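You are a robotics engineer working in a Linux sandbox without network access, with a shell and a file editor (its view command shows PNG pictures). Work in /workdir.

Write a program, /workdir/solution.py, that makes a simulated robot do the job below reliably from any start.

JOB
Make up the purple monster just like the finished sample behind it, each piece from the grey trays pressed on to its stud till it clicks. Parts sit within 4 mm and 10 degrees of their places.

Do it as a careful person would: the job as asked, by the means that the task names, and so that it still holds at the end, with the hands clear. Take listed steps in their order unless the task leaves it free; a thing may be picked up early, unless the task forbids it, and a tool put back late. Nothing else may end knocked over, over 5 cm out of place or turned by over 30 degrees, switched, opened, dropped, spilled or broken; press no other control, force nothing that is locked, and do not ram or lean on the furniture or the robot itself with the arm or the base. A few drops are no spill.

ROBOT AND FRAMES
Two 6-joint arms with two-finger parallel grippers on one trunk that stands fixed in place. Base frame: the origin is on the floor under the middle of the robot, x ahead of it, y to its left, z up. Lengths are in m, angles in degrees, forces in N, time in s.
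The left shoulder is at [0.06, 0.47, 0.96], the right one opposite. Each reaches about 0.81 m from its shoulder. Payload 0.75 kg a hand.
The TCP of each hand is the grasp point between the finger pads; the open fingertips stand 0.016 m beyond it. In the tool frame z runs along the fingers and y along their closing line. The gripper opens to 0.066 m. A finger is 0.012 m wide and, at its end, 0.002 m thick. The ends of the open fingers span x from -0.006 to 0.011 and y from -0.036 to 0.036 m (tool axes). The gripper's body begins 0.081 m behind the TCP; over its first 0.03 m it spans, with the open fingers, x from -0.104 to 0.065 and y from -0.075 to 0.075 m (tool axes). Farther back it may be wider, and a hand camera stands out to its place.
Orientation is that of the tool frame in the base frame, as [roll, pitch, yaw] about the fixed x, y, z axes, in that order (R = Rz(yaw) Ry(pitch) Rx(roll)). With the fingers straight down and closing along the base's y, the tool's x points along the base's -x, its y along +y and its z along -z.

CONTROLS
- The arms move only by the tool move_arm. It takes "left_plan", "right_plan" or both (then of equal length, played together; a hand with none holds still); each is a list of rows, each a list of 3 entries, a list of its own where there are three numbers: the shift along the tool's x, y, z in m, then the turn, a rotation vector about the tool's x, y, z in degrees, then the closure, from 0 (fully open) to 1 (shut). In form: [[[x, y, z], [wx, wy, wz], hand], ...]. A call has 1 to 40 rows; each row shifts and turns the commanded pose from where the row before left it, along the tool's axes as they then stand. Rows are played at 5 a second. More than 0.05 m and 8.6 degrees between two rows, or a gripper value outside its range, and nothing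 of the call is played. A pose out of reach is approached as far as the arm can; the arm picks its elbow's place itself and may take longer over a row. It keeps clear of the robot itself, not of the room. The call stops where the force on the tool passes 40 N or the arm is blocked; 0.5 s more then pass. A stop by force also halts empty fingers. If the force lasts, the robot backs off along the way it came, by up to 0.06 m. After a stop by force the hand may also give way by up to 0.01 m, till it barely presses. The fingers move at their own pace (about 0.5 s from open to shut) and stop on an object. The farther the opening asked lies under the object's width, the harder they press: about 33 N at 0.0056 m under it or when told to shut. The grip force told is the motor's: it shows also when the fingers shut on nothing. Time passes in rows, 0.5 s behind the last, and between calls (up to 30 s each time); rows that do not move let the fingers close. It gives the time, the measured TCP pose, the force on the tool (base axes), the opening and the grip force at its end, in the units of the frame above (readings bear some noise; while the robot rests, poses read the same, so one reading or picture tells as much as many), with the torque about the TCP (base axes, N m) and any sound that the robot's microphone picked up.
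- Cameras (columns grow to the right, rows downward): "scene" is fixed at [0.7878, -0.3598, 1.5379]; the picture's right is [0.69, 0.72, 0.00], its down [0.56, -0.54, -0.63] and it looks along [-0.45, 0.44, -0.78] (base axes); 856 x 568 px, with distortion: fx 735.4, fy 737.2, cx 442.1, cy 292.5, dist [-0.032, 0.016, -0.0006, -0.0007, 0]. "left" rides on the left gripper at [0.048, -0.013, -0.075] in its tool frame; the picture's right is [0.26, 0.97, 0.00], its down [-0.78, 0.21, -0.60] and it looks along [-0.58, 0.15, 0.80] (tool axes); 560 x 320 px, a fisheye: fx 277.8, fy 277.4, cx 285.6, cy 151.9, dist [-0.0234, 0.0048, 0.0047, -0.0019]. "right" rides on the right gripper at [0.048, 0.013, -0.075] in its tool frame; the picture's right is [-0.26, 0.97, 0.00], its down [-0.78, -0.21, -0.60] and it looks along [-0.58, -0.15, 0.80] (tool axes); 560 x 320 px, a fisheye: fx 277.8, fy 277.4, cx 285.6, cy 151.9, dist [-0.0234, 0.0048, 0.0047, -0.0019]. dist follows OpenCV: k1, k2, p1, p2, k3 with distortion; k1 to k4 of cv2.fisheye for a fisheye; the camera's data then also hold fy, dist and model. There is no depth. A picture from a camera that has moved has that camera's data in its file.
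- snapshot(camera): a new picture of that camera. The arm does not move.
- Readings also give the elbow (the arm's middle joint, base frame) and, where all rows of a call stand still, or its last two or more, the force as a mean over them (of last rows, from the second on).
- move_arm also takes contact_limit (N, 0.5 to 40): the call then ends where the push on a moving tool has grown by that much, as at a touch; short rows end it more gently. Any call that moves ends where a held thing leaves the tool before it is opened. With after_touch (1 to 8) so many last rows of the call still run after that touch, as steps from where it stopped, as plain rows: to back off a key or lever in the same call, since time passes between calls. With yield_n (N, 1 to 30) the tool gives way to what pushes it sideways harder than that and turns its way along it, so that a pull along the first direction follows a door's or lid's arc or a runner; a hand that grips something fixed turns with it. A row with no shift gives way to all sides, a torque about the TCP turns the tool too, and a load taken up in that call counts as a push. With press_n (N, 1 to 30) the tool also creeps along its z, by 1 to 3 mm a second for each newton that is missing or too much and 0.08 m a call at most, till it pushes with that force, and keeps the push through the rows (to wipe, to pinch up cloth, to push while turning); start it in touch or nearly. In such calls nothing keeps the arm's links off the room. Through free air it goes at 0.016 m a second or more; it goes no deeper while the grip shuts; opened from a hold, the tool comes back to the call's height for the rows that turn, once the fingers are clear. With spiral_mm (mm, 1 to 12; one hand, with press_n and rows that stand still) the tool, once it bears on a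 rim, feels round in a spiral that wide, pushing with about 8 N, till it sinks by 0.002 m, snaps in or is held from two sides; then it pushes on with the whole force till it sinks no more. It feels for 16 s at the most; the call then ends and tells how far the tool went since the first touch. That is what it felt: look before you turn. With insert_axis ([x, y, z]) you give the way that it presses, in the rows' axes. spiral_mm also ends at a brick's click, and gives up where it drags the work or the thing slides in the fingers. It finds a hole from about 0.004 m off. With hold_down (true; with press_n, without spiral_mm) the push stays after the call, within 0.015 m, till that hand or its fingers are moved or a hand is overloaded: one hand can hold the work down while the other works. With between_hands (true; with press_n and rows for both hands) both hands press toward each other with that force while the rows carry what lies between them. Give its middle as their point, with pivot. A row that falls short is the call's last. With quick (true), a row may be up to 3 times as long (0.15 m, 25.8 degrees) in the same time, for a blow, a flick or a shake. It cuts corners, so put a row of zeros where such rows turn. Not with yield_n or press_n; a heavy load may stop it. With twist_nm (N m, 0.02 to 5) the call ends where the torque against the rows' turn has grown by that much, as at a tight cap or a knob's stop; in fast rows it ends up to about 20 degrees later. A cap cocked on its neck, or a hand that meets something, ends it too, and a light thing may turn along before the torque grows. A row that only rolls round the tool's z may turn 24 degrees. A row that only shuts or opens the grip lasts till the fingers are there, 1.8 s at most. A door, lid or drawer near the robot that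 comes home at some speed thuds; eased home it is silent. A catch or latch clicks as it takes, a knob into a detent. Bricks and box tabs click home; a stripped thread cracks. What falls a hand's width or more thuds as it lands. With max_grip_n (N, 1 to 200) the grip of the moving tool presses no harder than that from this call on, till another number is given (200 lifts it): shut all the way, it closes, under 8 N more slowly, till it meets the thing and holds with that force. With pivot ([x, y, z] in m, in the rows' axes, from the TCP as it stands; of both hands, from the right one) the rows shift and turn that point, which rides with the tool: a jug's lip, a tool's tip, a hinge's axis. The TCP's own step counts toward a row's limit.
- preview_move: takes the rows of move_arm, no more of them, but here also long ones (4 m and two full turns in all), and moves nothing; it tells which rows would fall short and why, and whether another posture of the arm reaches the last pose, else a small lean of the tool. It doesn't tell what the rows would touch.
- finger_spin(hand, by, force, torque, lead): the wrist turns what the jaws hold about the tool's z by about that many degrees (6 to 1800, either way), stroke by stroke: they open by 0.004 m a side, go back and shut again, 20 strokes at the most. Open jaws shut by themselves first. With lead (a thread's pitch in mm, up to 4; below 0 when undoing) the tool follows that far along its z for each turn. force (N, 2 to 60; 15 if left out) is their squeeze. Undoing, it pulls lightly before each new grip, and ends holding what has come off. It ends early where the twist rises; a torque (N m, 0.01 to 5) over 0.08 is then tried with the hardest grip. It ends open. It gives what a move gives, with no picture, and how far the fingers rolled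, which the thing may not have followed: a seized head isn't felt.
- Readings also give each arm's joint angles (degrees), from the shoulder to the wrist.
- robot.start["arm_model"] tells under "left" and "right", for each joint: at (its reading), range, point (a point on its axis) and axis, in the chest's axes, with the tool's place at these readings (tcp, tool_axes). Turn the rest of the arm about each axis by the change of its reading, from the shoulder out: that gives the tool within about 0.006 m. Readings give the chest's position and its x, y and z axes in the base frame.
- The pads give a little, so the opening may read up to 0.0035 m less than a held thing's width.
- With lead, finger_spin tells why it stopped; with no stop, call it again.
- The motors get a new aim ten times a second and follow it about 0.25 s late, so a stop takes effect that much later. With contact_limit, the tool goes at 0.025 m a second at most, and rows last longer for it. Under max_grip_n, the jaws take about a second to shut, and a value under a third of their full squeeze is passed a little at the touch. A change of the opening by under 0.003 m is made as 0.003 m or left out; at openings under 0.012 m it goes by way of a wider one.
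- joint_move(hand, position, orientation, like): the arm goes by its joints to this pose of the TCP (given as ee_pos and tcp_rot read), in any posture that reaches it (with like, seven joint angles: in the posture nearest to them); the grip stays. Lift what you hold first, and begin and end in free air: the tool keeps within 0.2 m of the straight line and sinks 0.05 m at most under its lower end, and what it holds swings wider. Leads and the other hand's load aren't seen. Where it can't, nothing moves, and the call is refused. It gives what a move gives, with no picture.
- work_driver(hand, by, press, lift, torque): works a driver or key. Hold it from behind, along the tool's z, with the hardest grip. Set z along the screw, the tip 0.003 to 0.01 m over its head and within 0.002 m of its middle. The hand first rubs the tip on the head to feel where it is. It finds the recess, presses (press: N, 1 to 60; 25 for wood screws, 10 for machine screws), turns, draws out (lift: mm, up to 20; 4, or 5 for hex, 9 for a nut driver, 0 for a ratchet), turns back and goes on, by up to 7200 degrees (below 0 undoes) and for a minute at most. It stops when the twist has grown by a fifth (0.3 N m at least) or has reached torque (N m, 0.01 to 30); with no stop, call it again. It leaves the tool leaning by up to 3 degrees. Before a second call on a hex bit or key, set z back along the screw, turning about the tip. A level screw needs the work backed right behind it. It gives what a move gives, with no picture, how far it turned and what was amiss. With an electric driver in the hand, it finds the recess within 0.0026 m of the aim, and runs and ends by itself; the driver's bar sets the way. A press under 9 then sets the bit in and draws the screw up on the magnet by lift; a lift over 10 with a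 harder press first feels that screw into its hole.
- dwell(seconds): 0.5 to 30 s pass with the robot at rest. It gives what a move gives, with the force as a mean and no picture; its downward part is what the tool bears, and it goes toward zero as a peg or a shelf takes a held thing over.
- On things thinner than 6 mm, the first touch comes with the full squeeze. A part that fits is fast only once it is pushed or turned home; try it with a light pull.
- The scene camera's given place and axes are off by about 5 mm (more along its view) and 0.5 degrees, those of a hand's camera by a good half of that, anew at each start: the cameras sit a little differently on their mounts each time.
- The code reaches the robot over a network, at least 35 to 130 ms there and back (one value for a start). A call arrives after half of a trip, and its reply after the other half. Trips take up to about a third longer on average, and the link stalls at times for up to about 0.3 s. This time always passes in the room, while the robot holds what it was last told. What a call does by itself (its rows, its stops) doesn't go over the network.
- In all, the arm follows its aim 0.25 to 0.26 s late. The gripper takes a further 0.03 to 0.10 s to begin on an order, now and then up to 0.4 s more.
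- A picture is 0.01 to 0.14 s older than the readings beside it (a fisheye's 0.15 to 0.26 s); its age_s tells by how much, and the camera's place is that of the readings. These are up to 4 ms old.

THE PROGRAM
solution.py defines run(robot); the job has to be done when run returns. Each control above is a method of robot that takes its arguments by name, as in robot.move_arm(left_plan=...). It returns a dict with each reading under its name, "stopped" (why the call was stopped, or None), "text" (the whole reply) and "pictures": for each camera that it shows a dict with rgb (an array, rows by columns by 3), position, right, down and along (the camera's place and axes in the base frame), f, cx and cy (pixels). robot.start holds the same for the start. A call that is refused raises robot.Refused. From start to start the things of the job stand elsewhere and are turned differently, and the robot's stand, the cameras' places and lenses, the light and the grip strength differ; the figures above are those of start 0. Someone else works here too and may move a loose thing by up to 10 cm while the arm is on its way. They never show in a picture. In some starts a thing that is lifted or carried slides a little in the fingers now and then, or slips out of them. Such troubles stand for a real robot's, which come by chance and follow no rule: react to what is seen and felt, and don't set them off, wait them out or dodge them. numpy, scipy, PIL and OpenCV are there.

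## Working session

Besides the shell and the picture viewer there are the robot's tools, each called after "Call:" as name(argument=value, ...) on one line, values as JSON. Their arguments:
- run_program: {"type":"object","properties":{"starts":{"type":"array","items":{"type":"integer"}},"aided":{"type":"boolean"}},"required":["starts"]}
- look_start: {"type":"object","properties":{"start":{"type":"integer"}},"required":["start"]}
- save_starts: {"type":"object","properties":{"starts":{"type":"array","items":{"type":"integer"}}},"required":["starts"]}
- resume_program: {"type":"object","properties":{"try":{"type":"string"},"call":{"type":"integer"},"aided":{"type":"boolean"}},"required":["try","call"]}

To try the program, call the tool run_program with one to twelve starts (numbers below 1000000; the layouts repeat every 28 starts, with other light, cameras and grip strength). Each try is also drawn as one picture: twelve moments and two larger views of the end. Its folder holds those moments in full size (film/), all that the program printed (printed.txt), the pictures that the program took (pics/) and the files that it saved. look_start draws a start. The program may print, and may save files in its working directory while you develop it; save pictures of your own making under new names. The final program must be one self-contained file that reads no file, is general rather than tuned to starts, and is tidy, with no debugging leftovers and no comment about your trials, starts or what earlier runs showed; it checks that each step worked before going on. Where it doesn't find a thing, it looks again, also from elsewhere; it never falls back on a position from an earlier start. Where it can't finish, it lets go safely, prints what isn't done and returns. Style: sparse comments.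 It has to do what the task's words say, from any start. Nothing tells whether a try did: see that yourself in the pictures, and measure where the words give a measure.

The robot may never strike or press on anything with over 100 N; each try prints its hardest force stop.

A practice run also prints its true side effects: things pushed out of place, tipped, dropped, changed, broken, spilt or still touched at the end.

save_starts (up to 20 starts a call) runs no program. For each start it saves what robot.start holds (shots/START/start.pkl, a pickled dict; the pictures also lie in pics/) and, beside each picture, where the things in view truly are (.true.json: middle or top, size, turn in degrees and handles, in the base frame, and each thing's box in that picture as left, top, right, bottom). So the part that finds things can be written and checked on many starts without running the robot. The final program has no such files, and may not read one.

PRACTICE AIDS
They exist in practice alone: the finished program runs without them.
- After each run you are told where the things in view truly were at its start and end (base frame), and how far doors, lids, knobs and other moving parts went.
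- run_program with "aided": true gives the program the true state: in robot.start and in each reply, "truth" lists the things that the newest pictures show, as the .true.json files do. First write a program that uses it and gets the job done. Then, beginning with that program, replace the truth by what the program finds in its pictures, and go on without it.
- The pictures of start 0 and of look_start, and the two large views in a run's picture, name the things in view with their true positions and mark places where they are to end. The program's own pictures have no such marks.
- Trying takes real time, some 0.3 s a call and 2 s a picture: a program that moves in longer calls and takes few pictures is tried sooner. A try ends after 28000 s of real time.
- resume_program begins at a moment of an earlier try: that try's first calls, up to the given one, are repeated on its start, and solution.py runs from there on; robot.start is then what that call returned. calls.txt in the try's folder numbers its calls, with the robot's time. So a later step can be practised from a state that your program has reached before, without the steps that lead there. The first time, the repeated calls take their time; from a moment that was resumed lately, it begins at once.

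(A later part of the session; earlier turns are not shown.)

```bash
cd /workdir; cat src/c_belief.py src/d_arm.py
```

```text
# ---------------------------------------------------------------- belief

class Belief:
    """One Kalman filter over the arms' errors, the cameras' mounts and the poses of all things."""

    def __init__(self):
        self.P = np.zeros((0, 0))
        self.members = []

    def add(self, member, spread):
        index = len(self.P) + np.arange(len(spread))
        self.P = np.pad(self.P, (0, len(spread)))
        self.P[index, index] = np.square(spread)
        self.members.append(member)
        return index

    def fade(self, index, share, covariance):
        self.P[index] *= np.reshape(share, (-1, 1))
        self.P[:, index] *= share
        self.P[np.ix_(index, index)] += covariance

    def save(self):
        return self.P.copy(), [dict(vars(member)) for member in self.members]

    def restore(self, saved):
        self.P = saved[0].copy()
        for member, state in zip(self.members, saved[1]):
            vars(member).update(state)

    def fit(self, measure, rounds):
        """measure(round) gives the information matrix and gradient of a measurement at the present estimate."""
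        total = np.zeros(len(self.P))
        for k in range(rounds):
            H, g = measure(k)
            after = np.linalg.solve(np.eye(len(H)) + self.P @ H, self.P)
            step = after @ (H @ total - g) - total
            total += step
            for member in self.members:
                member.step(step[member.index])
        self.P = (after + after.T) / 2


class Numbers:
    def __init__(self, belief, values, spread):
        self.values = np.array(values, float)
        self.index = belief.add(self, spread)

    def step(self, change):
        self.values = self.values + change


def spread(degrees, mm):
    return np.r_[np.ones(3) * degrees * DEG, np.ones(3) * mm * MM]


class Frame:
    """An uncertain pose on a parent frame; its errors are a turn and a shift in its own axes."""

    def __init__(self, belief, T, errors, parent=None):
        self.belief, self.T, self.parent = belief, T, parent
        self.index = belief.add(self, errors)

    def step(self, change):
        self.T = self.T @ pose(turn(change[:3]), change[3:])

    def linear(self):
        """The pose in the room and its twist for each error in the belief."""
        T, J = self.parent.linear() if self.parent else (np.eye(4), np.zeros((6, len(self.belief.P))))
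        T = T @ self.T
        J[:, self.index] += adjoint(T)
        return T, J

    @property
    def world(self):
        return self.parent.world @ self.T if self.parent else self.T

    def loosen(self, errors, keep=1.0):
        """Adds errors that are given in the parent's axes; keep is the share of the old ones that stays."""
        A = adjoint(pose(self.T[:3, :3].T)) * errors
        self.belief.fade(self.index, keep, A @ A.T)

    def put(self, T, errors, parent=None):
        self.T, self.parent = T, parent
        self.loosen(errors, 0.0)

    def hang_on(self, parent):
        T, J = self.linear()
        self.T, self.parent = T, parent
        if parent:
            above, moves = parent.linear()
            self.T, J = inverse(above) @ T, J - moves
        F = np.eye(len(self.belief.P))
        F[self.index] = adjoint(inverse(T)) @ J
        self.belief.P = F @ self.belief.P @ F.T

    def tie(self, points, normals, offsets, error, other=None):
        """Tells the belief that these points of the frame lie on these planes of the other frame, or of the room."""
        def measure(_):
            T, J = self.linear()
            if other:
                above, moves = other.linear()
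                T, J = inverse(above) @ T, adjoint(inverse(above)) @ (J - moves)
            X = apply(T, points)
            A = np.c_[np.cross(X, normals), normals] @ J / error
            return A.T @ A, A.T @ ((X * normals).sum(1) - offsets) / error

        normals = np.array(normals, float)
        self.belief.fit(measure, 2)


# ---------------------------------------------------------------- arms

JOINTS = [0, 1, 3, 4, 5, 6]
FULL_WIDTH = 0.066
STIFFNESS = np.array([2.3, 4.5, 4.5, 1.2, 2, 1.2]) / DEG
USABLE = np.array([(-150, 150), (-95, 66), (21, 165), (-125, 125), (6, 120), (-168, 168)]).T * DEG


class Trouble(Exception):
    """A step did not work; the job returns to a safe state and tries again."""


class Chain:
    """An arm's nominal kinematics."""

    def __init__(self, start, side):
        model = start['arm_model'][side]
        chest = np.array([0, 0, start['chest position'][2]])
        self.zero = np.radians(model['at'])[JOINTS]
        self.points = np.array(model['point'])[JOINTS] + chest
        self.axes = unit(np.array(model['axis'])[JOINTS])
        self.tool = pose(Rotation.from_matrix(np.array(model['tool_axes']).T).as_matrix(), model['tcp'] + chest)

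    def forward(self, q):
        """The tool's pose, and each joint's axis and a point on it."""
        R, p, axes, points = np.eye(3), np.zeros(3), [], []
        for axis, point, angle in zip(self.axes, self.points, q - self.zero):
            axes.append(R @ axis)
            points.append(R @ point + p)
            R = R @ turn(axis * angle)
            p = points[-1] - R @ point
        return pose(R, p) @ self.tool, np.array(axes), np.array(points)

    def jacobian(self, q):
        T, axes, points = self.forward(q)
        return T, np.r_[axes.T, np.cross(axes, T[:3, 3] - points).T]

    def solve(self, goal):
        """The joint angles for a pose, with the elbow up and the wrist bent forward; None if it is out of reach."""
        a, p, G = self.axes, self.points, goal @ inverse(self.tool)
        upper, fore, wrist = p[2] - p[1], p[4] - p[2], apply(G, p[4])
        bend = (norm(wrist - p[1]) ** 2 - upper @ upper - fore @ fore) / (2 * norm(upper) * norm(fore))
        if abs(bend) >= 1:
            return None
        waist = swing(a[0], p[4] - p[0], wrist - p[0])
        elbow = np.arccos(bend) - swing(a[2], upper, fore)
        shoulder = swing(a[1], upper + turn(a[2] * elbow) @ fore, (wrist - p[1]) @ turn(a[0] * waist))
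        R = (turn(a[0] * waist) @ turn(a[1] * shoulder) @ turn(a[2] * elbow)).T @ G[:3, :3]
        pitch = np.arccos(np.clip(a[3] @ R @ a[5], -1, 1)) - swing(a[4], a[3], a[5])
        forearm = swing(a[3], turn(a[4] * pitch) @ a[5], R @ a[5])
        roll = swing(a[5], a[4], R @ a[4] @ turn(a[3] * forearm) @ turn(a[4] * pitch))
        return wrap(self.zero + [waist, shoulder, elbow, forearm, pitch, roll])

    def read(self, T, rough):
        """The joint angles that best agree with a pose and with rough angles."""
        weight = np.r_[[600] * 3, [1e4] * 3, [600] * 6]
        F, J = self.jacobian(rough)
        error = np.r_[turn_of(T[:3, :3] @ F[:3, :3].T), T[:3, 3] - F[:3, 3], np.zeros(6)]
        return rough + np.linalg.lstsq(np.r_[J, np.eye(6)] * weight[:, None], error * weight, rcond=None)[0]

    def weight(self, q):
        """The torque of gravity on each joint."""
        T, axes, points = self.forward(q)
        centres = np.array([(points[1] + points[2]) / 2, (points[2] + points[4]) / 2, apply(T, [-0.01, 0, -0.12])])
        borne = np.array([[0.8], [0.75], [0.8]]) * (np.arange(6) < [[2], [3], [6]])
        moment = borne.T @ centres - borne.sum(0)[:, None] * points
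        return 9.81 * (axes[:, 1] * moment[:, 0] - axes[:, 0] * moment[:, 1])


def hand_parts(width):
    return [(solid, EY * side * width / 2) for side in (-1, 1) for solid in FINGERS[side]]


class Arm:
    """An arm as a frame of the belief, at its true TCP, with the means to move it."""

    def __init__(self, robot, belief, side):
        self.robot, self.belief, self.side = robot, belief, side
        self.chain = Chain(robot.start, side)
        self.shoulder = self.chain.points[1]
        self.base = Frame(belief, pose(p=self.shoulder), spread(0.6, 5))
        self.bend = Numbers(belief, np.r_[np.zeros(6), .0, .05, .07, .3, 1, 0, np.zeros(6)] * DEG,
                            np.r_[1.5, 1.5, 1.5, 3.5, 3, 3, 0, .1, .15, .7, 1, 1, 0, 0, .1, .3, .3, .3] * DEG)
        self.wobble = Frame(belief, pose(), spread(0.12, 0.4))
        self.q = np.radians(robot.start[side + '_joint angles'])[JOINTS]
        self.clicked = False
        self.take(robot.start)
        self.aim, self.command = self.q, self.chain.forward(self.q)[0]
        mount = inverse(self.command) @ told_pose(robot.start['pictures'][side])
        self.camera = Frame(belief, mount, spread(0.3, 2.5), self)
        self.in_step = self.parked = False
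        self.other = self.load = None
        self.grip = 0.0
        self.drag = np.zeros((2, 6))
        self.way = np.ones(6, int)

    def take(self, reply):
        self.reply = reply
        R = Rotation.from_euler('xyz', reply[self.side + '_tcp_rot'], degrees=True).as_matrix()
        rough = np.radians(reply[self.side + '_joint angles'])[JOINTS]
        q = self.chain.read(pose(R, reply[self.side + '_ee_pos']), rough)
        share = np.exp(-np.abs(q - self.q).sum() / (60 * DEG))
        self.wobble.T = between(pose(), self.wobble.T, share)
        self.wobble.loosen(spread(0.12, 0.4) * np.sqrt(1 - share ** 2), share)
        self.q = q
        self.width, self.force = reply[self.side + '_grip_width'], norm(reply[self.side + '_contact_force'])
        self.clicked |= 'snap' in str(reply.get('heard', ''))

    def bending(self, q):
        load = self.chain.weight(q)
        return np.hstack([np.eye(6), np.diag(load), np.diag(np.tanh(load / 0.1))])

    def posture(self, q):
        """The tool's true pose at these readings, and spheres along the arm's two long links."""
        T, _, points = self.chain.forward(q + self.bending(q) @ self.bend.values)
        B = self.base.T @ pose(p=-self.shoulder)
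        links = np.r_[np.linspace(points[1], points[2], 7), np.linspace(points[2], points[4], 8)]
        return B @ T @ self.wobble.T, spheres(apply(B, links), 0.05)

    @property
    def world(self):
        return self.posture(self.q)[0]

    def linear(self):
        G = self.bending(self.q)
        T, axes, points = self.chain.forward(self.q + G @ self.bend.values)
        B = self.base.T @ pose(p=-self.shoulder)
        T = B @ T @ self.wobble.T
        J = np.zeros((6, len(self.belief.P)))
        J[:, self.base.index] = adjoint(self.base.T)
        J[:, self.bend.index] = adjoint(B) @ np.r_[axes.T, np.cross(points, axes).T] @ G
        J[:, self.wobble.index] = adjoint(T)
        return T, J

    def solve(self, T, slack=0.0):
        """The readings at which the tool truly has the pose T, or None if the arm can't hold it well."""
        q = bent = self.chain.solve(shifted(inverse(self.base.T) @ T @ inverse(self.wobble.T), self.shoulder))
        if bent is not None:
            for _ in range(3):
                q = bent - self.bending(q) @ self.bend.values
            if np.all((q > USABLE[0] - slack) & (q < USABLE[1] + slack)):
                return q
        return None

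    def reach(self, T):
        q = self.solve(T, 5 * DEG)
        if q is None:
            raise Trouble(f'the {self.side} arm does not reach')
        return q

    def balls(self, q, width):
        T, links = self.posture(q)
        parts = hand_parts(width) + [(solid, np.zeros(3)) for solid in HOUSING]
        return np.concatenate([links] + [moved(T @ pose(p=offset), solid.balls) for solid, offset in parts])

    def lead(self, q, way):
        """How far ahead of q the motors must be aimed for each joint to get there moving this way (-1 to 1)."""
        droop = -self.chain.weight(q) * np.array([0, .19, .17, .2, .2, .2]) * DEG
        return droop + self.drag.mean(0) + way * (self.friction(q) + (self.drag[1] - self.drag[0]) / 2)

    def friction(self, q):
        return (np.r_[.18, [.15] * 5] + np.array([0, .1, .08, 0, 0, 0]) * np.abs(self.chain.weight(q))) * DEG

    def play(self, aims, opening=None, still=0):
        """Sends the motors through these joint angles."""
        if opening is not None:
            self.grip = float(np.clip(1 - opening / FULL_WIDTH, 0, 1))
        rows = []
        for q in aims:
            for T in stepped(self.command, self.chain.forward(q)[0], 0.04, 8 * DEG):
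                step = inverse(self.command) @ T
                shift, spin = step[:3, 3].round(4), np.degrees(turn_of(step)).round(1)
                rows.append([shift.tolist(), spin.tolist(), self.grip])
                self.command = self.command @ pose(turn(spin * DEG), shift)
            self.aim, self.parked = q, False
        rows += [[[0, 0, 0], [0, 0, 0], self.grip]] * still
        for k in range(0, len(rows), 40):
            reply = self.robot.move_arm(**{self.side + '_plan': rows[k:k + 40]})
            self.take(reply)
            self.other.take(reply)
            fault = reply['stopped'] or ('out of reach' in reply['text'] and 'out of reach')
            if fault:
                for arm in (self, self.other) if reply['stopped'] else (self,):
                    arm.aim, arm.command, arm.in_step = arm.q, arm.chain.forward(arm.q)[0], False
                raise Trouble(f'the {self.side} arm stopped: {fault}')

    def jump(self, q):
        """Goes a short way by the joints, in free air; the robot's aim is exactly known afterwards."""
        aim = q + self.lead(q, 0)
        T = self.chain.forward(aim)[0]
        with suppress(self.robot.Refused):
            self.take(self.robot.joint_move(hand=self.side, position=T[:3, 3].tolist(),
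                                            orientation=Rotation.from_matrix(T[:3, :3]).as_euler('xyz', True).tolist(),
                                            like=np.insert(np.degrees(aim), 2, 0).tolist()))
            self.aim, self.command, self.in_step = aim, T, True

    def follow(self, path, opening=None):
        """Moves through these readings."""
        steps = np.diff([self.q] + list(path), axis=0)
        ways = np.clip(steps / (0.1 * DEG), -1, 1)
        aims = [q + self.lead(q, way) for q, way in zip(path, ways)]
        self.play(aims + [path[-1] + self.lead(path[-1], 0.6 * ways[-1])], opening, still=2)

    def move(self, *goals, step=0.02, opening=None):
        """Moves along straight lines through true poses."""
        legs = zip((self.world,) + goals, goals)
        self.follow([self.reach(T) for A, B in legs for T in stepped(A, B, step, 6 * DEG)], opening)

    def rates(self, q, direction):
        """The joints' turn for each metre that the tool shifts along a direction."""
        J = self.chain.jacobian(q)[1] * np.r_[[0.2] * 3, [1] * 3][:, None]
        return np.linalg.solve(J.T @ J + 1e-4 * np.eye(6), J[3:].T @ direction)

    def give(self, force, point):
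        """How far the joints give way to a force at a point of the tool."""
        _, axes, points = self.chain.forward(self.q)
        return np.cross(axes, apply(self.world, point) - points) @ force / STIFFNESS

    def creep(self, aims):
        """Plays joint angles and then rocks the hand a little, which makes the robot take up small changes of aim."""
        rocked = aims[-1] - np.r_[np.zeros(5), self.way[5] * DEG]
        self.play(list(aims) + [rocked, aims[-1]] * 2)

    def arrive(self, T, direction, point=np.zeros(3), tolerance=0.6 * MM, tries=4):
        """Comes to T along a direction, every joint's play taken up; returns how far the point is off."""
        q = self.reach(T)
        self.way = np.where(self.rates(q, direction) < 0, -1, 1)
        for _ in range(tries):
            aim = q + self.lead(q, self.way)
            run_up = self.way * (2.4 * self.friction(q) + 0.25 * DEG)
            self.creep([aim - share * run_up for share in (1, 1, 0.66, 0.33, 0)])
            error = apply(self.world, point) - apply(T, point)
            if norm(error) < 8 * MM:
                self.drag[(self.way + 1) // 2, range(6)] += 0.6 * np.clip(q - self.q, -0.5 * DEG, 0.5 * DEG)
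                self.drag = np.clip(self.drag, -0.8 * DEG, 0.8 * DEG)
            if norm(np.cross(error, direction)) < tolerance and abs(error @ direction) < 1.2 * MM:
                break
        return norm(error)

    def look(self):
        return View(self.robot.snapshot(camera=self.side)['pictures'][self.side])
```

```bash
cd /workdir; cat src/e_things.py src/f_sight.py
```

```text
# ---------------------------------------------------------------- things

def piece_spheres(kind):
    z, r = np.array(PROFILES[kind]).T * MM
    along = np.linspace(min(r.max(), z[-1] / 2), max(z[-1] - 0.8 * r.max(), z[-1] / 2), int(z[-1] / 0.009))
    return spheres(np.outer(along, EZ), np.minimum(np.interp(along, z, r) + 1 * MM, r.max()))


def body_spheres(radius):
    pins = [apply(stud_pose(name), EZ * 4 * MM) for name in DESIGN]
    grid = corners(np.linspace(-38, 38, 5), np.linspace(-52, 52, 6), [21])
    return np.r_[spheres(grid, radius * MM), spheres(pins, 4 * MM)]


def headings(count, span=2 * np.pi):
    return [turn(EZ * a) for a in np.arange(count) * span / count]


def pinch(point, floor, direction, tilt):
    """The hand's pose with a point between its fingers, which reach down to a floor at most."""
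    R = lean(direction, tilt)
    G = pose(R, point - R @ [3.3 * MM, 0, 0])
    return G @ pose(p=-EZ * max((floor - apply(G, FINGERTIP)[:, 2].min()) / np.cos(tilt), 5 * MM))


class Thing(Frame):
    """Something on the table: solids to see it by, and spheres to keep clear of."""
    cell, enough, mark_weight = 3 * MM, 0.6, 0.35

    def __init__(self, belief, name, solids, balls, anchor):
        super().__init__(belief, pose(), np.zeros(6))
        self.name, self.solids, self.balls, self.anchor = name, solids, balls, np.array(anchor, float)
        self.pattern = solids
        self.tokens = solids[:1] + [solid for solid in solids if solid.colours == ('black',)]
        self.known, self.lost = False, True
        self.false_places = []

    @property
    def missing(self):
        return self.lost or (isinstance(self.parent, Thing) and self.parent.lost)

    @property
    def middle(self):
        return apply(self.world, self.anchor)

    def sight_range(self, lens):
        """How far off the thing is still seen well from a lens."""
        return 0.55

    def refuted_by(self, shares):
        return max(shares) < 0.25

    def habit(self, R):
        """The head start in a search of postures like the present one."""
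        return 0.0

    def height(self, R):
        """How high the anchor is over the ground when the thing is turned by R."""
        return self.anchor[2]

    def doubt(self, degrees, mm):
        """Allows for the thing having slid."""
        self.loosen(spread(degrees * EZ, mm * (EX + EY)))

    def found_at(self, T):
        self.put(T, spread(10 * EZ, 30 * (EX + EY)))
        self.known, self.lost = True, False


class Body(Thing):
    mark_weight, enough = 0.7, 0.75

    def __init__(self, belief):
        studs = {name: stud_solids(name) for name in DESIGN}
        super().__init__(belief, 'body', sum(studs.values(), [CUSHION]), body_spheres(22), EZ * 44 * MM)
        self.core = body_spheres(15)
        self.spots = {name: solids[0] for name, solids in studs.items() if solids[0].facing[2]}
        self.pattern = [CUSHION, *self.spots.values()]
        self.postures = headings(60)

    def refuted_by(self, shares):
        return min(shares) < 0.25 and max(shares) < 0.7

    def take_on(self, piece):
        """The piece is on its stud now; on the face it shows in the stud's place."""
        piece.put(piece.stud, spread(1, 0.5), self)
        piece.lost = False
        if piece.on_top:
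            self.spots[piece.place] = turned(PROFILES[piece.kind], ['not purple'], piece.stud, facing=EZ)
            self.pattern = [CUSHION, *self.spots.values()]


class Tray(Thing):
    cell, enough = 5 * MM, 0.45
    HALF = np.array([0.13, 0.09])

    def __init__(self, belief):
        rim = np.r_[corners(np.linspace(-126, 126, 32), (-86, 86), [6]),
                    corners((-126, 126), np.linspace(-80, 80, 21), [6])]
        super().__init__(belief, 'tray', [tray_solid()], spheres(rim, 4.5 * MM), EZ * 8 * MM)
        self.postures = headings(45, np.pi)

    def sight_range(self, lens):
        return 0.55 if lens[2] > TABLE_Z + 0.2 else 0

    def beyond(self, X):
        """How far points lie outside the tray's outline, seen from above."""
        over = np.abs(apply(inverse(self.world), X)[..., :2]) - self.HALF
        return norm(np.maximum(over, 0)) + np.minimum(over.max(-1), 0)


class Sample(Thing):
    """The finished monster on its stand; x points away from its face."""
    MONSTER = pose(turn(-EZ * 90 * DEG) @ turn(EX * 70.8 * DEG), [0.020, 0, 0.1625])
    enough = 0.3

    def __init__(self, belief):
        either = {'arm': ('purple', 'red', 'yellow'), 'leg': ('teal', 'red', 'yellow'), 'button': ('blue', 'orange')}
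        solids, legs, balls = [], [], [moved(self.MONSTER, body_spheres(22))]
        for name, (kind, colours, _, _) in DESIGN.items():
            T = self.MONSTER @ stud_pose(name)
            solids.append(piece_solid(kind, either.get(kind, colours), T))
            legs += limb_halves(kind, either[kind], T) if kind == 'leg' else []
            balls.append(moved(T, piece_spheres(kind)))
        balls = np.concatenate(balls) + [0, 0, 0, 8 * MM]
        stand = np.r_[corners(np.linspace(-42, 42, 6), np.linspace(-58, 58, 8), [10]),
                      corners([25], [0], range(30, 150, 20))]
        trunk = Solid(apply(self.MONSTER, CUSHION.points), ['purple'], apply(self.MONSTER, cushion(24, 9)), noise=2.0)
        super().__init__(belief, 'sample', [trunk] + solids, np.r_[balls, spheres(stand, 16 * MM)],
                         (legs[0].centre + legs[2].centre) / 2)
        self.pattern = legs
        self.postures = [turn(EZ * a * DEG) for a in range(-45, 46, 15)]

    def sight_range(self, lens):
        return 0.75


class Piece(Thing):
    """A loose piece; its origin is the mouth of its socket and z its axis."""
    cell = 1.5 * MM
    GRIPS = {'leg': 22, 'arm': 22, 'horn': 12, 'ear': 12, 'big eye': 11.5, 'small eye': 10.5, 'nose': 8.5, 'button': 8}

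    def __init__(self, belief, name):
        self.kind, self.colours, _, axis = DESIGN[name]
        z, r = np.array(PROFILES[self.kind]).T * MM
        super().__init__(belief, name, [piece_solid(self.kind, self.colours)] + piece_marks(self.kind),
                         piece_spheres(self.kind), EZ * z[-1] / 2)
        if self.kind in CUFFS:
            self.pattern = limb_halves(self.kind, self.colours) + self.solids[1:]
        self.skin = revolve(PROFILES[self.kind], 32)
        self.on_top, self.width = bool(axis[2]), 2 * r.max()
        self.grip_point = EZ * self.GRIPS[self.kind] * MM
        self.place = name
        self.postures = [np.eye(3)] if self.on_top else self.tilted(90, 24)
        self.tumbled = False

    @property
    def fixed(self):
        return isinstance(self.parent, Body)

    @property
    def stud(self):
        return stud_pose(self.place)

    @staticmethod
    def tilted(degrees, count):
        return [R @ turn(EY * degrees * DEG) for R in headings(count)]

    def tumble(self):
        """From now on the piece may lie in any way."""
        self.tumbled, self.postures = True, self.tilted(90, 24)
        if self.kind not in CUFFS:
            self.postures += [np.eye(3)]
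        if self.kind == 'button':
            self.postures += self.tilted(180, 1)
        elif self.kind not in ('leg', 'arm', 'horn'):
            self.postures += self.tilted(30, 6) + self.tilted(60, 12) + self.tilted(125, 12)

    def drop(self):
        self.hang_on(None)
        self.tumble()
        self.lost = True

    def sight_range(self, lens):
        return min(0.45, 0.15 + 0.9 * (lens[2] - TABLE_Z))

    def habit(self, R):
        return 0.05 * (self.known and R[:, 2] @ self.world[:3, 2] > 0.9)

    def height(self, R):
        return ((self.anchor - self.skin) @ R[2]).max()

    def resting(self, R, ground):
        """The piece's pose when it lies on a point of the ground, turned by R."""
        return pose(R, ground + EZ * self.height(R) - R @ self.anchor)

    def doubt(self, degrees, mm):
        if isinstance(self.parent, Arm):
            self.loosen(spread(2 * degrees * EY, mm * (0.6 * EX + EZ)))
        elif not self.fixed:
            super().doubt(degrees, mm)

    def found_at(self, T):
        tilt = 12 if self.tumbled else 0.7 if self.on_top else 1.5
        self.put(T, spread(np.array([tilt, tilt, 12]), np.array([15, 15, 2 if self.tumbled else 0.6])))
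        self.known, self.lost = True, False

    def grasp(self, T, direction, tilt):
        """The hand's pose on the piece at T, as deep as the ground allows; the fingers close across the axis."""
        if abs(T[2, 2]) < 0.97:
            direction += wrap(2 * (heading(T[:3, 2]) - direction)) / 2
        return pinch(apply(T, self.grip_point), apply(T, self.skin)[:, 2].min() + 2.5 * MM, direction, tilt)


# ---------------------------------------------------------------- sight

class Sight:
    """Sets the belief by one picture. Parts are (frame, solid, place of the solid in the frame)."""

    def __init__(self, view, camera, parts):
        self.view, self.camera, self.parts = view, camera, parts
        self.belief = camera.belief
        self.support = {}

    def places(self):
        lens = inverse(self.camera.world)
        frames = {frame: lens @ frame.world for frame in {part[0] for part in self.parts}}
        self.placed = [frames[frame] @ place for frame, _, place in self.parts]
        self.centres = np.array([apply(T, part[1].centre) for part, T in zip(self.parts, self.placed)])
        self.radii = np.array([part[1].radius for part in self.parts])
        return self.placed

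    def in_sight(self, index):
        """The stretches of a part's outline that the picture should show."""
        (frame, solid, _), T, centre = self.parts[index], self.placed[index], self.centres[index]
        reach = solid.radius / norm(centre) * self.view.focus[0]
        if not solid.faces(-unit(centre) @ T[:3, :3]) or not self.view.within(self.view.project(centre), -reach):
            return np.zeros((0, 3)), np.zeros((0, 2)), np.zeros((0, 2))
        X, U, N = self.view.outline(solid, T)
        Y = apply(T, X)
        ok = self.view.within(U) & (Y[:, 2] > 0.3 * norm(Y))
        if solid.colours == ('dark',):
            ok &= X[:, 2] > -22 * MM
        gaps = norm(np.cross(unit(centre), self.centres)) - solid.radius * norm(self.centres) / norm(centre)
        for k in np.flatnonzero(gaps < self.radii + 0.005):
            owner, other, _ = self.parts[k]
            if k != index and ok.any() and other.colours != ('grey',):
                back = inverse(self.placed[k])
                soft = other is CUSHION or (owner is frame and other.facing is None)
                blends = other.colours == ('dark',) or other.colours[:1] == solid.colours[:1]
                ok[ok] = ~other.hides(back[:3, 3], apply(back, Y[ok]), -1.5 * MM if soft else 1 * MM, blends)
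        return X[ok], U[ok], N[ok]

    def information(self, frame, X, M, noise, N=None, softness=1e3):
        """The information in points X of a frame that lie on the planes M through the lens."""
        lens, lens_moves = self.linear(self.camera)
        T, moves = self.linear(frame)
        X, M = apply(T, X), M @ lens[:3, :3].T
        scale = self.view.focus[0] / norm(X - lens[:3, 3])
        r = ((X - lens[:3, 3]) * M).sum(1) * scale
        A = np.c_[np.cross(X, M), M] * scale[:, None]
        weight = 1 / (1 + (r / softness) ** 2) / noise ** 2
        if N is not None:
            # An outline may as a whole look a little swollen or shifted.
            weight *= min(1, 60 / len(r))
            A = np.c_[A, 0.6 * noise * N, np.full(len(r), 1.2 * noise)]
        H, g = A.T @ (A * weight[:, None]), A.T @ (weight * r)
        if N is not None:
            K = H[:6, 6:] @ np.linalg.inv(H[6:, 6:] + np.eye(3))
            H, g = H[:6, :6] - K @ H[6:, :6], g[:6] - K @ g[6:]
        J = moves - lens_moves
        return J.T @ H @ J, J.T @ g, r

    def linear(self, frame):
        if frame not in self.linears:
            self.linears[frame] = frame.linear()
        return self.linears[frame]

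    def capture(self, thing):
        """Finds a thing near where it should be; returns how well it shows there, or None if it is out of sight."""
        self.places()
        self.linears = {}
        index = [k for k, (frame, solid, _) in enumerate(self.parts) if frame is thing and solid in thing.tokens]
        outlines = [(self.parts[k][1], *self.in_sight(k)) for k in index]
        count = sum(len(U) for _, _, U, _ in outlines)
        size = outlines[0][0].radius / norm(self.centres[index[0]]) * self.view.focus[0]
        if count < np.clip(0.7 * size, 12, 50):
            return None
        outlines = [outline for outline in outlines if len(outline[1]) >= 6]
        middle = np.concatenate([X for _, X, _, _ in outlines]).mean(0)
        at = self.view.project(apply(self.placed[index[0]], middle))
        (lens, lens_moves), (world, moves) = self.linear(self.camera), self.linear(thing)
        M = self.view.planes(np.array([at, at]), np.eye(2)) @ lens[:3, :3].T
        point = apply(world, middle)
        A = np.c_[np.cross(point, M), M] @ (moves - lens_moves) * self.view.focus[0] / norm(point - lens[:3, 3])
        depth = np.clip(0.15 * size, 2, 10)
        S = A @ self.belief.P @ A.T + (1 + 0.3 * depth) ** 2 * np.eye(2)
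        span = np.minimum(3.5 * np.sqrt(np.diag(S)) + 2 * depth, 110)
        shifts = np.stack(np.meshgrid(*[np.linspace(-s, s, 2 * int(min(s, 24)) + 1) for s in span]), -1).reshape(-1, 2)
        few = slice(None, None, 1 + count // 70)
        score = np.mean([self.view.match(solid.colours, U[few], N[few], shifts, min(depth, 2 + len(U) / 12))
                         for solid, _, U, N in outlines], 0)
        surprise = np.einsum('ij,jk,ik->i', shifts, np.linalg.inv(S), shifts)
        best = np.argmax(score - 0.05 * np.log1p(surprise))
        if score[best] > SEEN and (surprise[best] > 8 or np.trace(S) > 30):
            if surprise[best] > 8:
                thing.doubt(6, 8)

            def measure(_):
                self.linears = {}
                return self.information(thing, np.array([middle, middle]), M, 1 + 0.3 * depth)[:2]

            M = self.view.planes(np.array([at, at]) + shifts[best], np.eye(2))
            self.belief.fit(measure, 2)
        return score[best]

    def refine(self, frames):
        """Fits the outlines of these frames; support then holds for each solid how many points were due and fit."""
        reaches, found = (8, 8, 5, 5, 3, 3), []

        def measure(k):
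            if k % 2 == 0:
                self.places()
                found.clear()
                for index, (frame, solid, place) in enumerate(self.parts):
                    if frame in frames and solid.colours:
                        X, U, N = self.in_sight(index)
                        if len(X) >= 4:
                            fuzz = solid.fuzz * self.view.focus[0] / norm(apply(self.placed[index], X)).mean()
                            noise = max(solid.noise, fuzz)
                            reach = reaches[k] + 2 * (noise - solid.noise) if solid.facing is None else min(reaches[k], 4)
                            E, ok = self.view.edges(solid.colours, U, N, reach)
                            found.append((frame, solid, apply(place, X[ok]), E[ok], N[ok], len(X), noise))
            H, g = np.zeros_like(self.belief.P), np.zeros(len(self.belief.P))
            self.support, self.linears = {}, {}
            for frame, solid, X, E, N, due, noise in found:
                self.support[frame, solid] = due, 0
                if len(X) >= max(4, 0.25 * due):
                    dH, dg, r = self.information(frame, X, self.view.planes(E, N), noise, N, noise * reaches[k] / 2)
                    H, g = H + dH, g + dg
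                    self.support[frame, solid] = due, (np.abs(r) < 1 + 2 * noise - solid.noise).sum()
            return H, g

        self.belief.fit(measure, len(reaches))
        self.found = found

    def agreement(self, thing):
        """The shares of a thing's main outlines and of its marks that fit, where enough of them was due."""
        shares = []
        for mark in (False, True):
            counts = [n for (frame, solid), n in self.support.items()
                      if frame is thing and mark == (solid.facing is not None)]
            due, fit = np.sum(counts + [(0, 0)], 0)
            if due >= (40 if isinstance(thing, Body) else 10):
                shares.append(fit / due)
        return shares

    def ground(self, thing, centre, reach):
        """A level grid of points, their pixels and whether they are in plain sight."""
        offsets = np.arange(-int(reach / thing.cell), int(reach / thing.cell) + 1) * thing.cell
        X = centre + np.stack(np.meshgrid(offsets, offsets, [0]), -1)[:, :, 0]
        Y = apply(inverse(self.camera.world), X)
        U = self.view.project(Y)
        plain = self.view.within(U, 2) & (Y[..., 2] > 0.4 * norm(Y))
        coarse, ok = Y[::2, ::2], plain[::2, ::2].copy()
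        for (frame, solid, _), T in zip(self.parts, self.places()):
            if solid.facing is None and ok.any() and (solid.colours != ('grey',) or isinstance(thing, Tray)):
                back = inverse(T)
                ok[ok] = ~solid.hides(back[:3, 3], apply(back, coarse[ok]), 1.5 * MM, solid is not CUSHION)
        return X, U, plain & np.kron(ok, np.ones((2, 2), bool))[:len(X), :len(X)]

    def locate(self, thing, centre, reach, penalty):
        """Searches a level square for a thing in any of its postures; gives a score and the place of its anchor."""
        extent = 1.5 * max(norm(solid.centre - thing.anchor) + solid.radius for solid in thing.pattern)
        X, U, plain = self.ground(thing, centre, reach + extent)
        toward = unit(self.camera.world[:3, 3] - centre)
        half = int(extent / thing.cell)
        maps = {}
        for colours in {solid.colours for solid in thing.pattern}:
            layers = [sample(field, U) for field in self.view.fields(colours)]
            if colours[0] in ('white', 'black'):
                box = np.ones((int((0.04 if colours[0] == 'white' else 0.014) / thing.cell),) * 2, np.uint8)
                layers = [np.minimum(cv2.morphologyEx(layer, cv2.MORPH_TOPHAT, box), 1.2) for layer in layers]
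            maps[colours] = np.where(plain, np.max(layers, 0), 0.3).astype(np.float32)
        barred = 9.0 * (np.abs(X - centre).max(-1) > reach) + penalty(X)
        best = -np.inf, None, None
        for R in thing.postures:
            score, kernels = thing.habit(R) - barred, {}
            seen = [solid for solid in thing.pattern if solid.faces(toward @ R)]
            marks = sum(solid.facing is not None for solid in seen)
            for solid in seen:
                P = (solid.points - thing.anchor) @ R.T
                flat = (P - toward * P[:, 2:] / max(toward[2], 0.3))[:, :2] / thing.cell + half
                inner = np.zeros((2 * half + 1,) * 2, np.uint8)
                cv2.fillConvexPoly(inner, cv2.convexHull((flat * 16).astype(np.int32)), 1, shift=4)
                band = 2 * int(np.clip(0.25 * np.sqrt(inner.sum() / np.pi), 2, 4)) + 1
                outer = cv2.dilate(inner, cv2.getStructuringElement(cv2.MORPH_ELLIPSE, (band, band))) - inner
                weight = 1 / (len(seen) - marks) if solid.facing is None else thing.mark_weight / marks
                kernel = weight * (inner / max(inner.sum(), 1) - outer / max(outer.sum(), 1))
                kernels[solid.colours] = kernels.get(solid.colours, 0) + kernel
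                score = score - 0.15 * weight * (solid.facing is not None)
            for colours, kernel in kernels.items():
                score = score + cv2.filter2D(maps[colours], -1, kernel.astype(np.float32))
            if score.max() > best[0]:
                best = score.max(), R, X.reshape(-1, 3)[score.argmax()]
        return best
```

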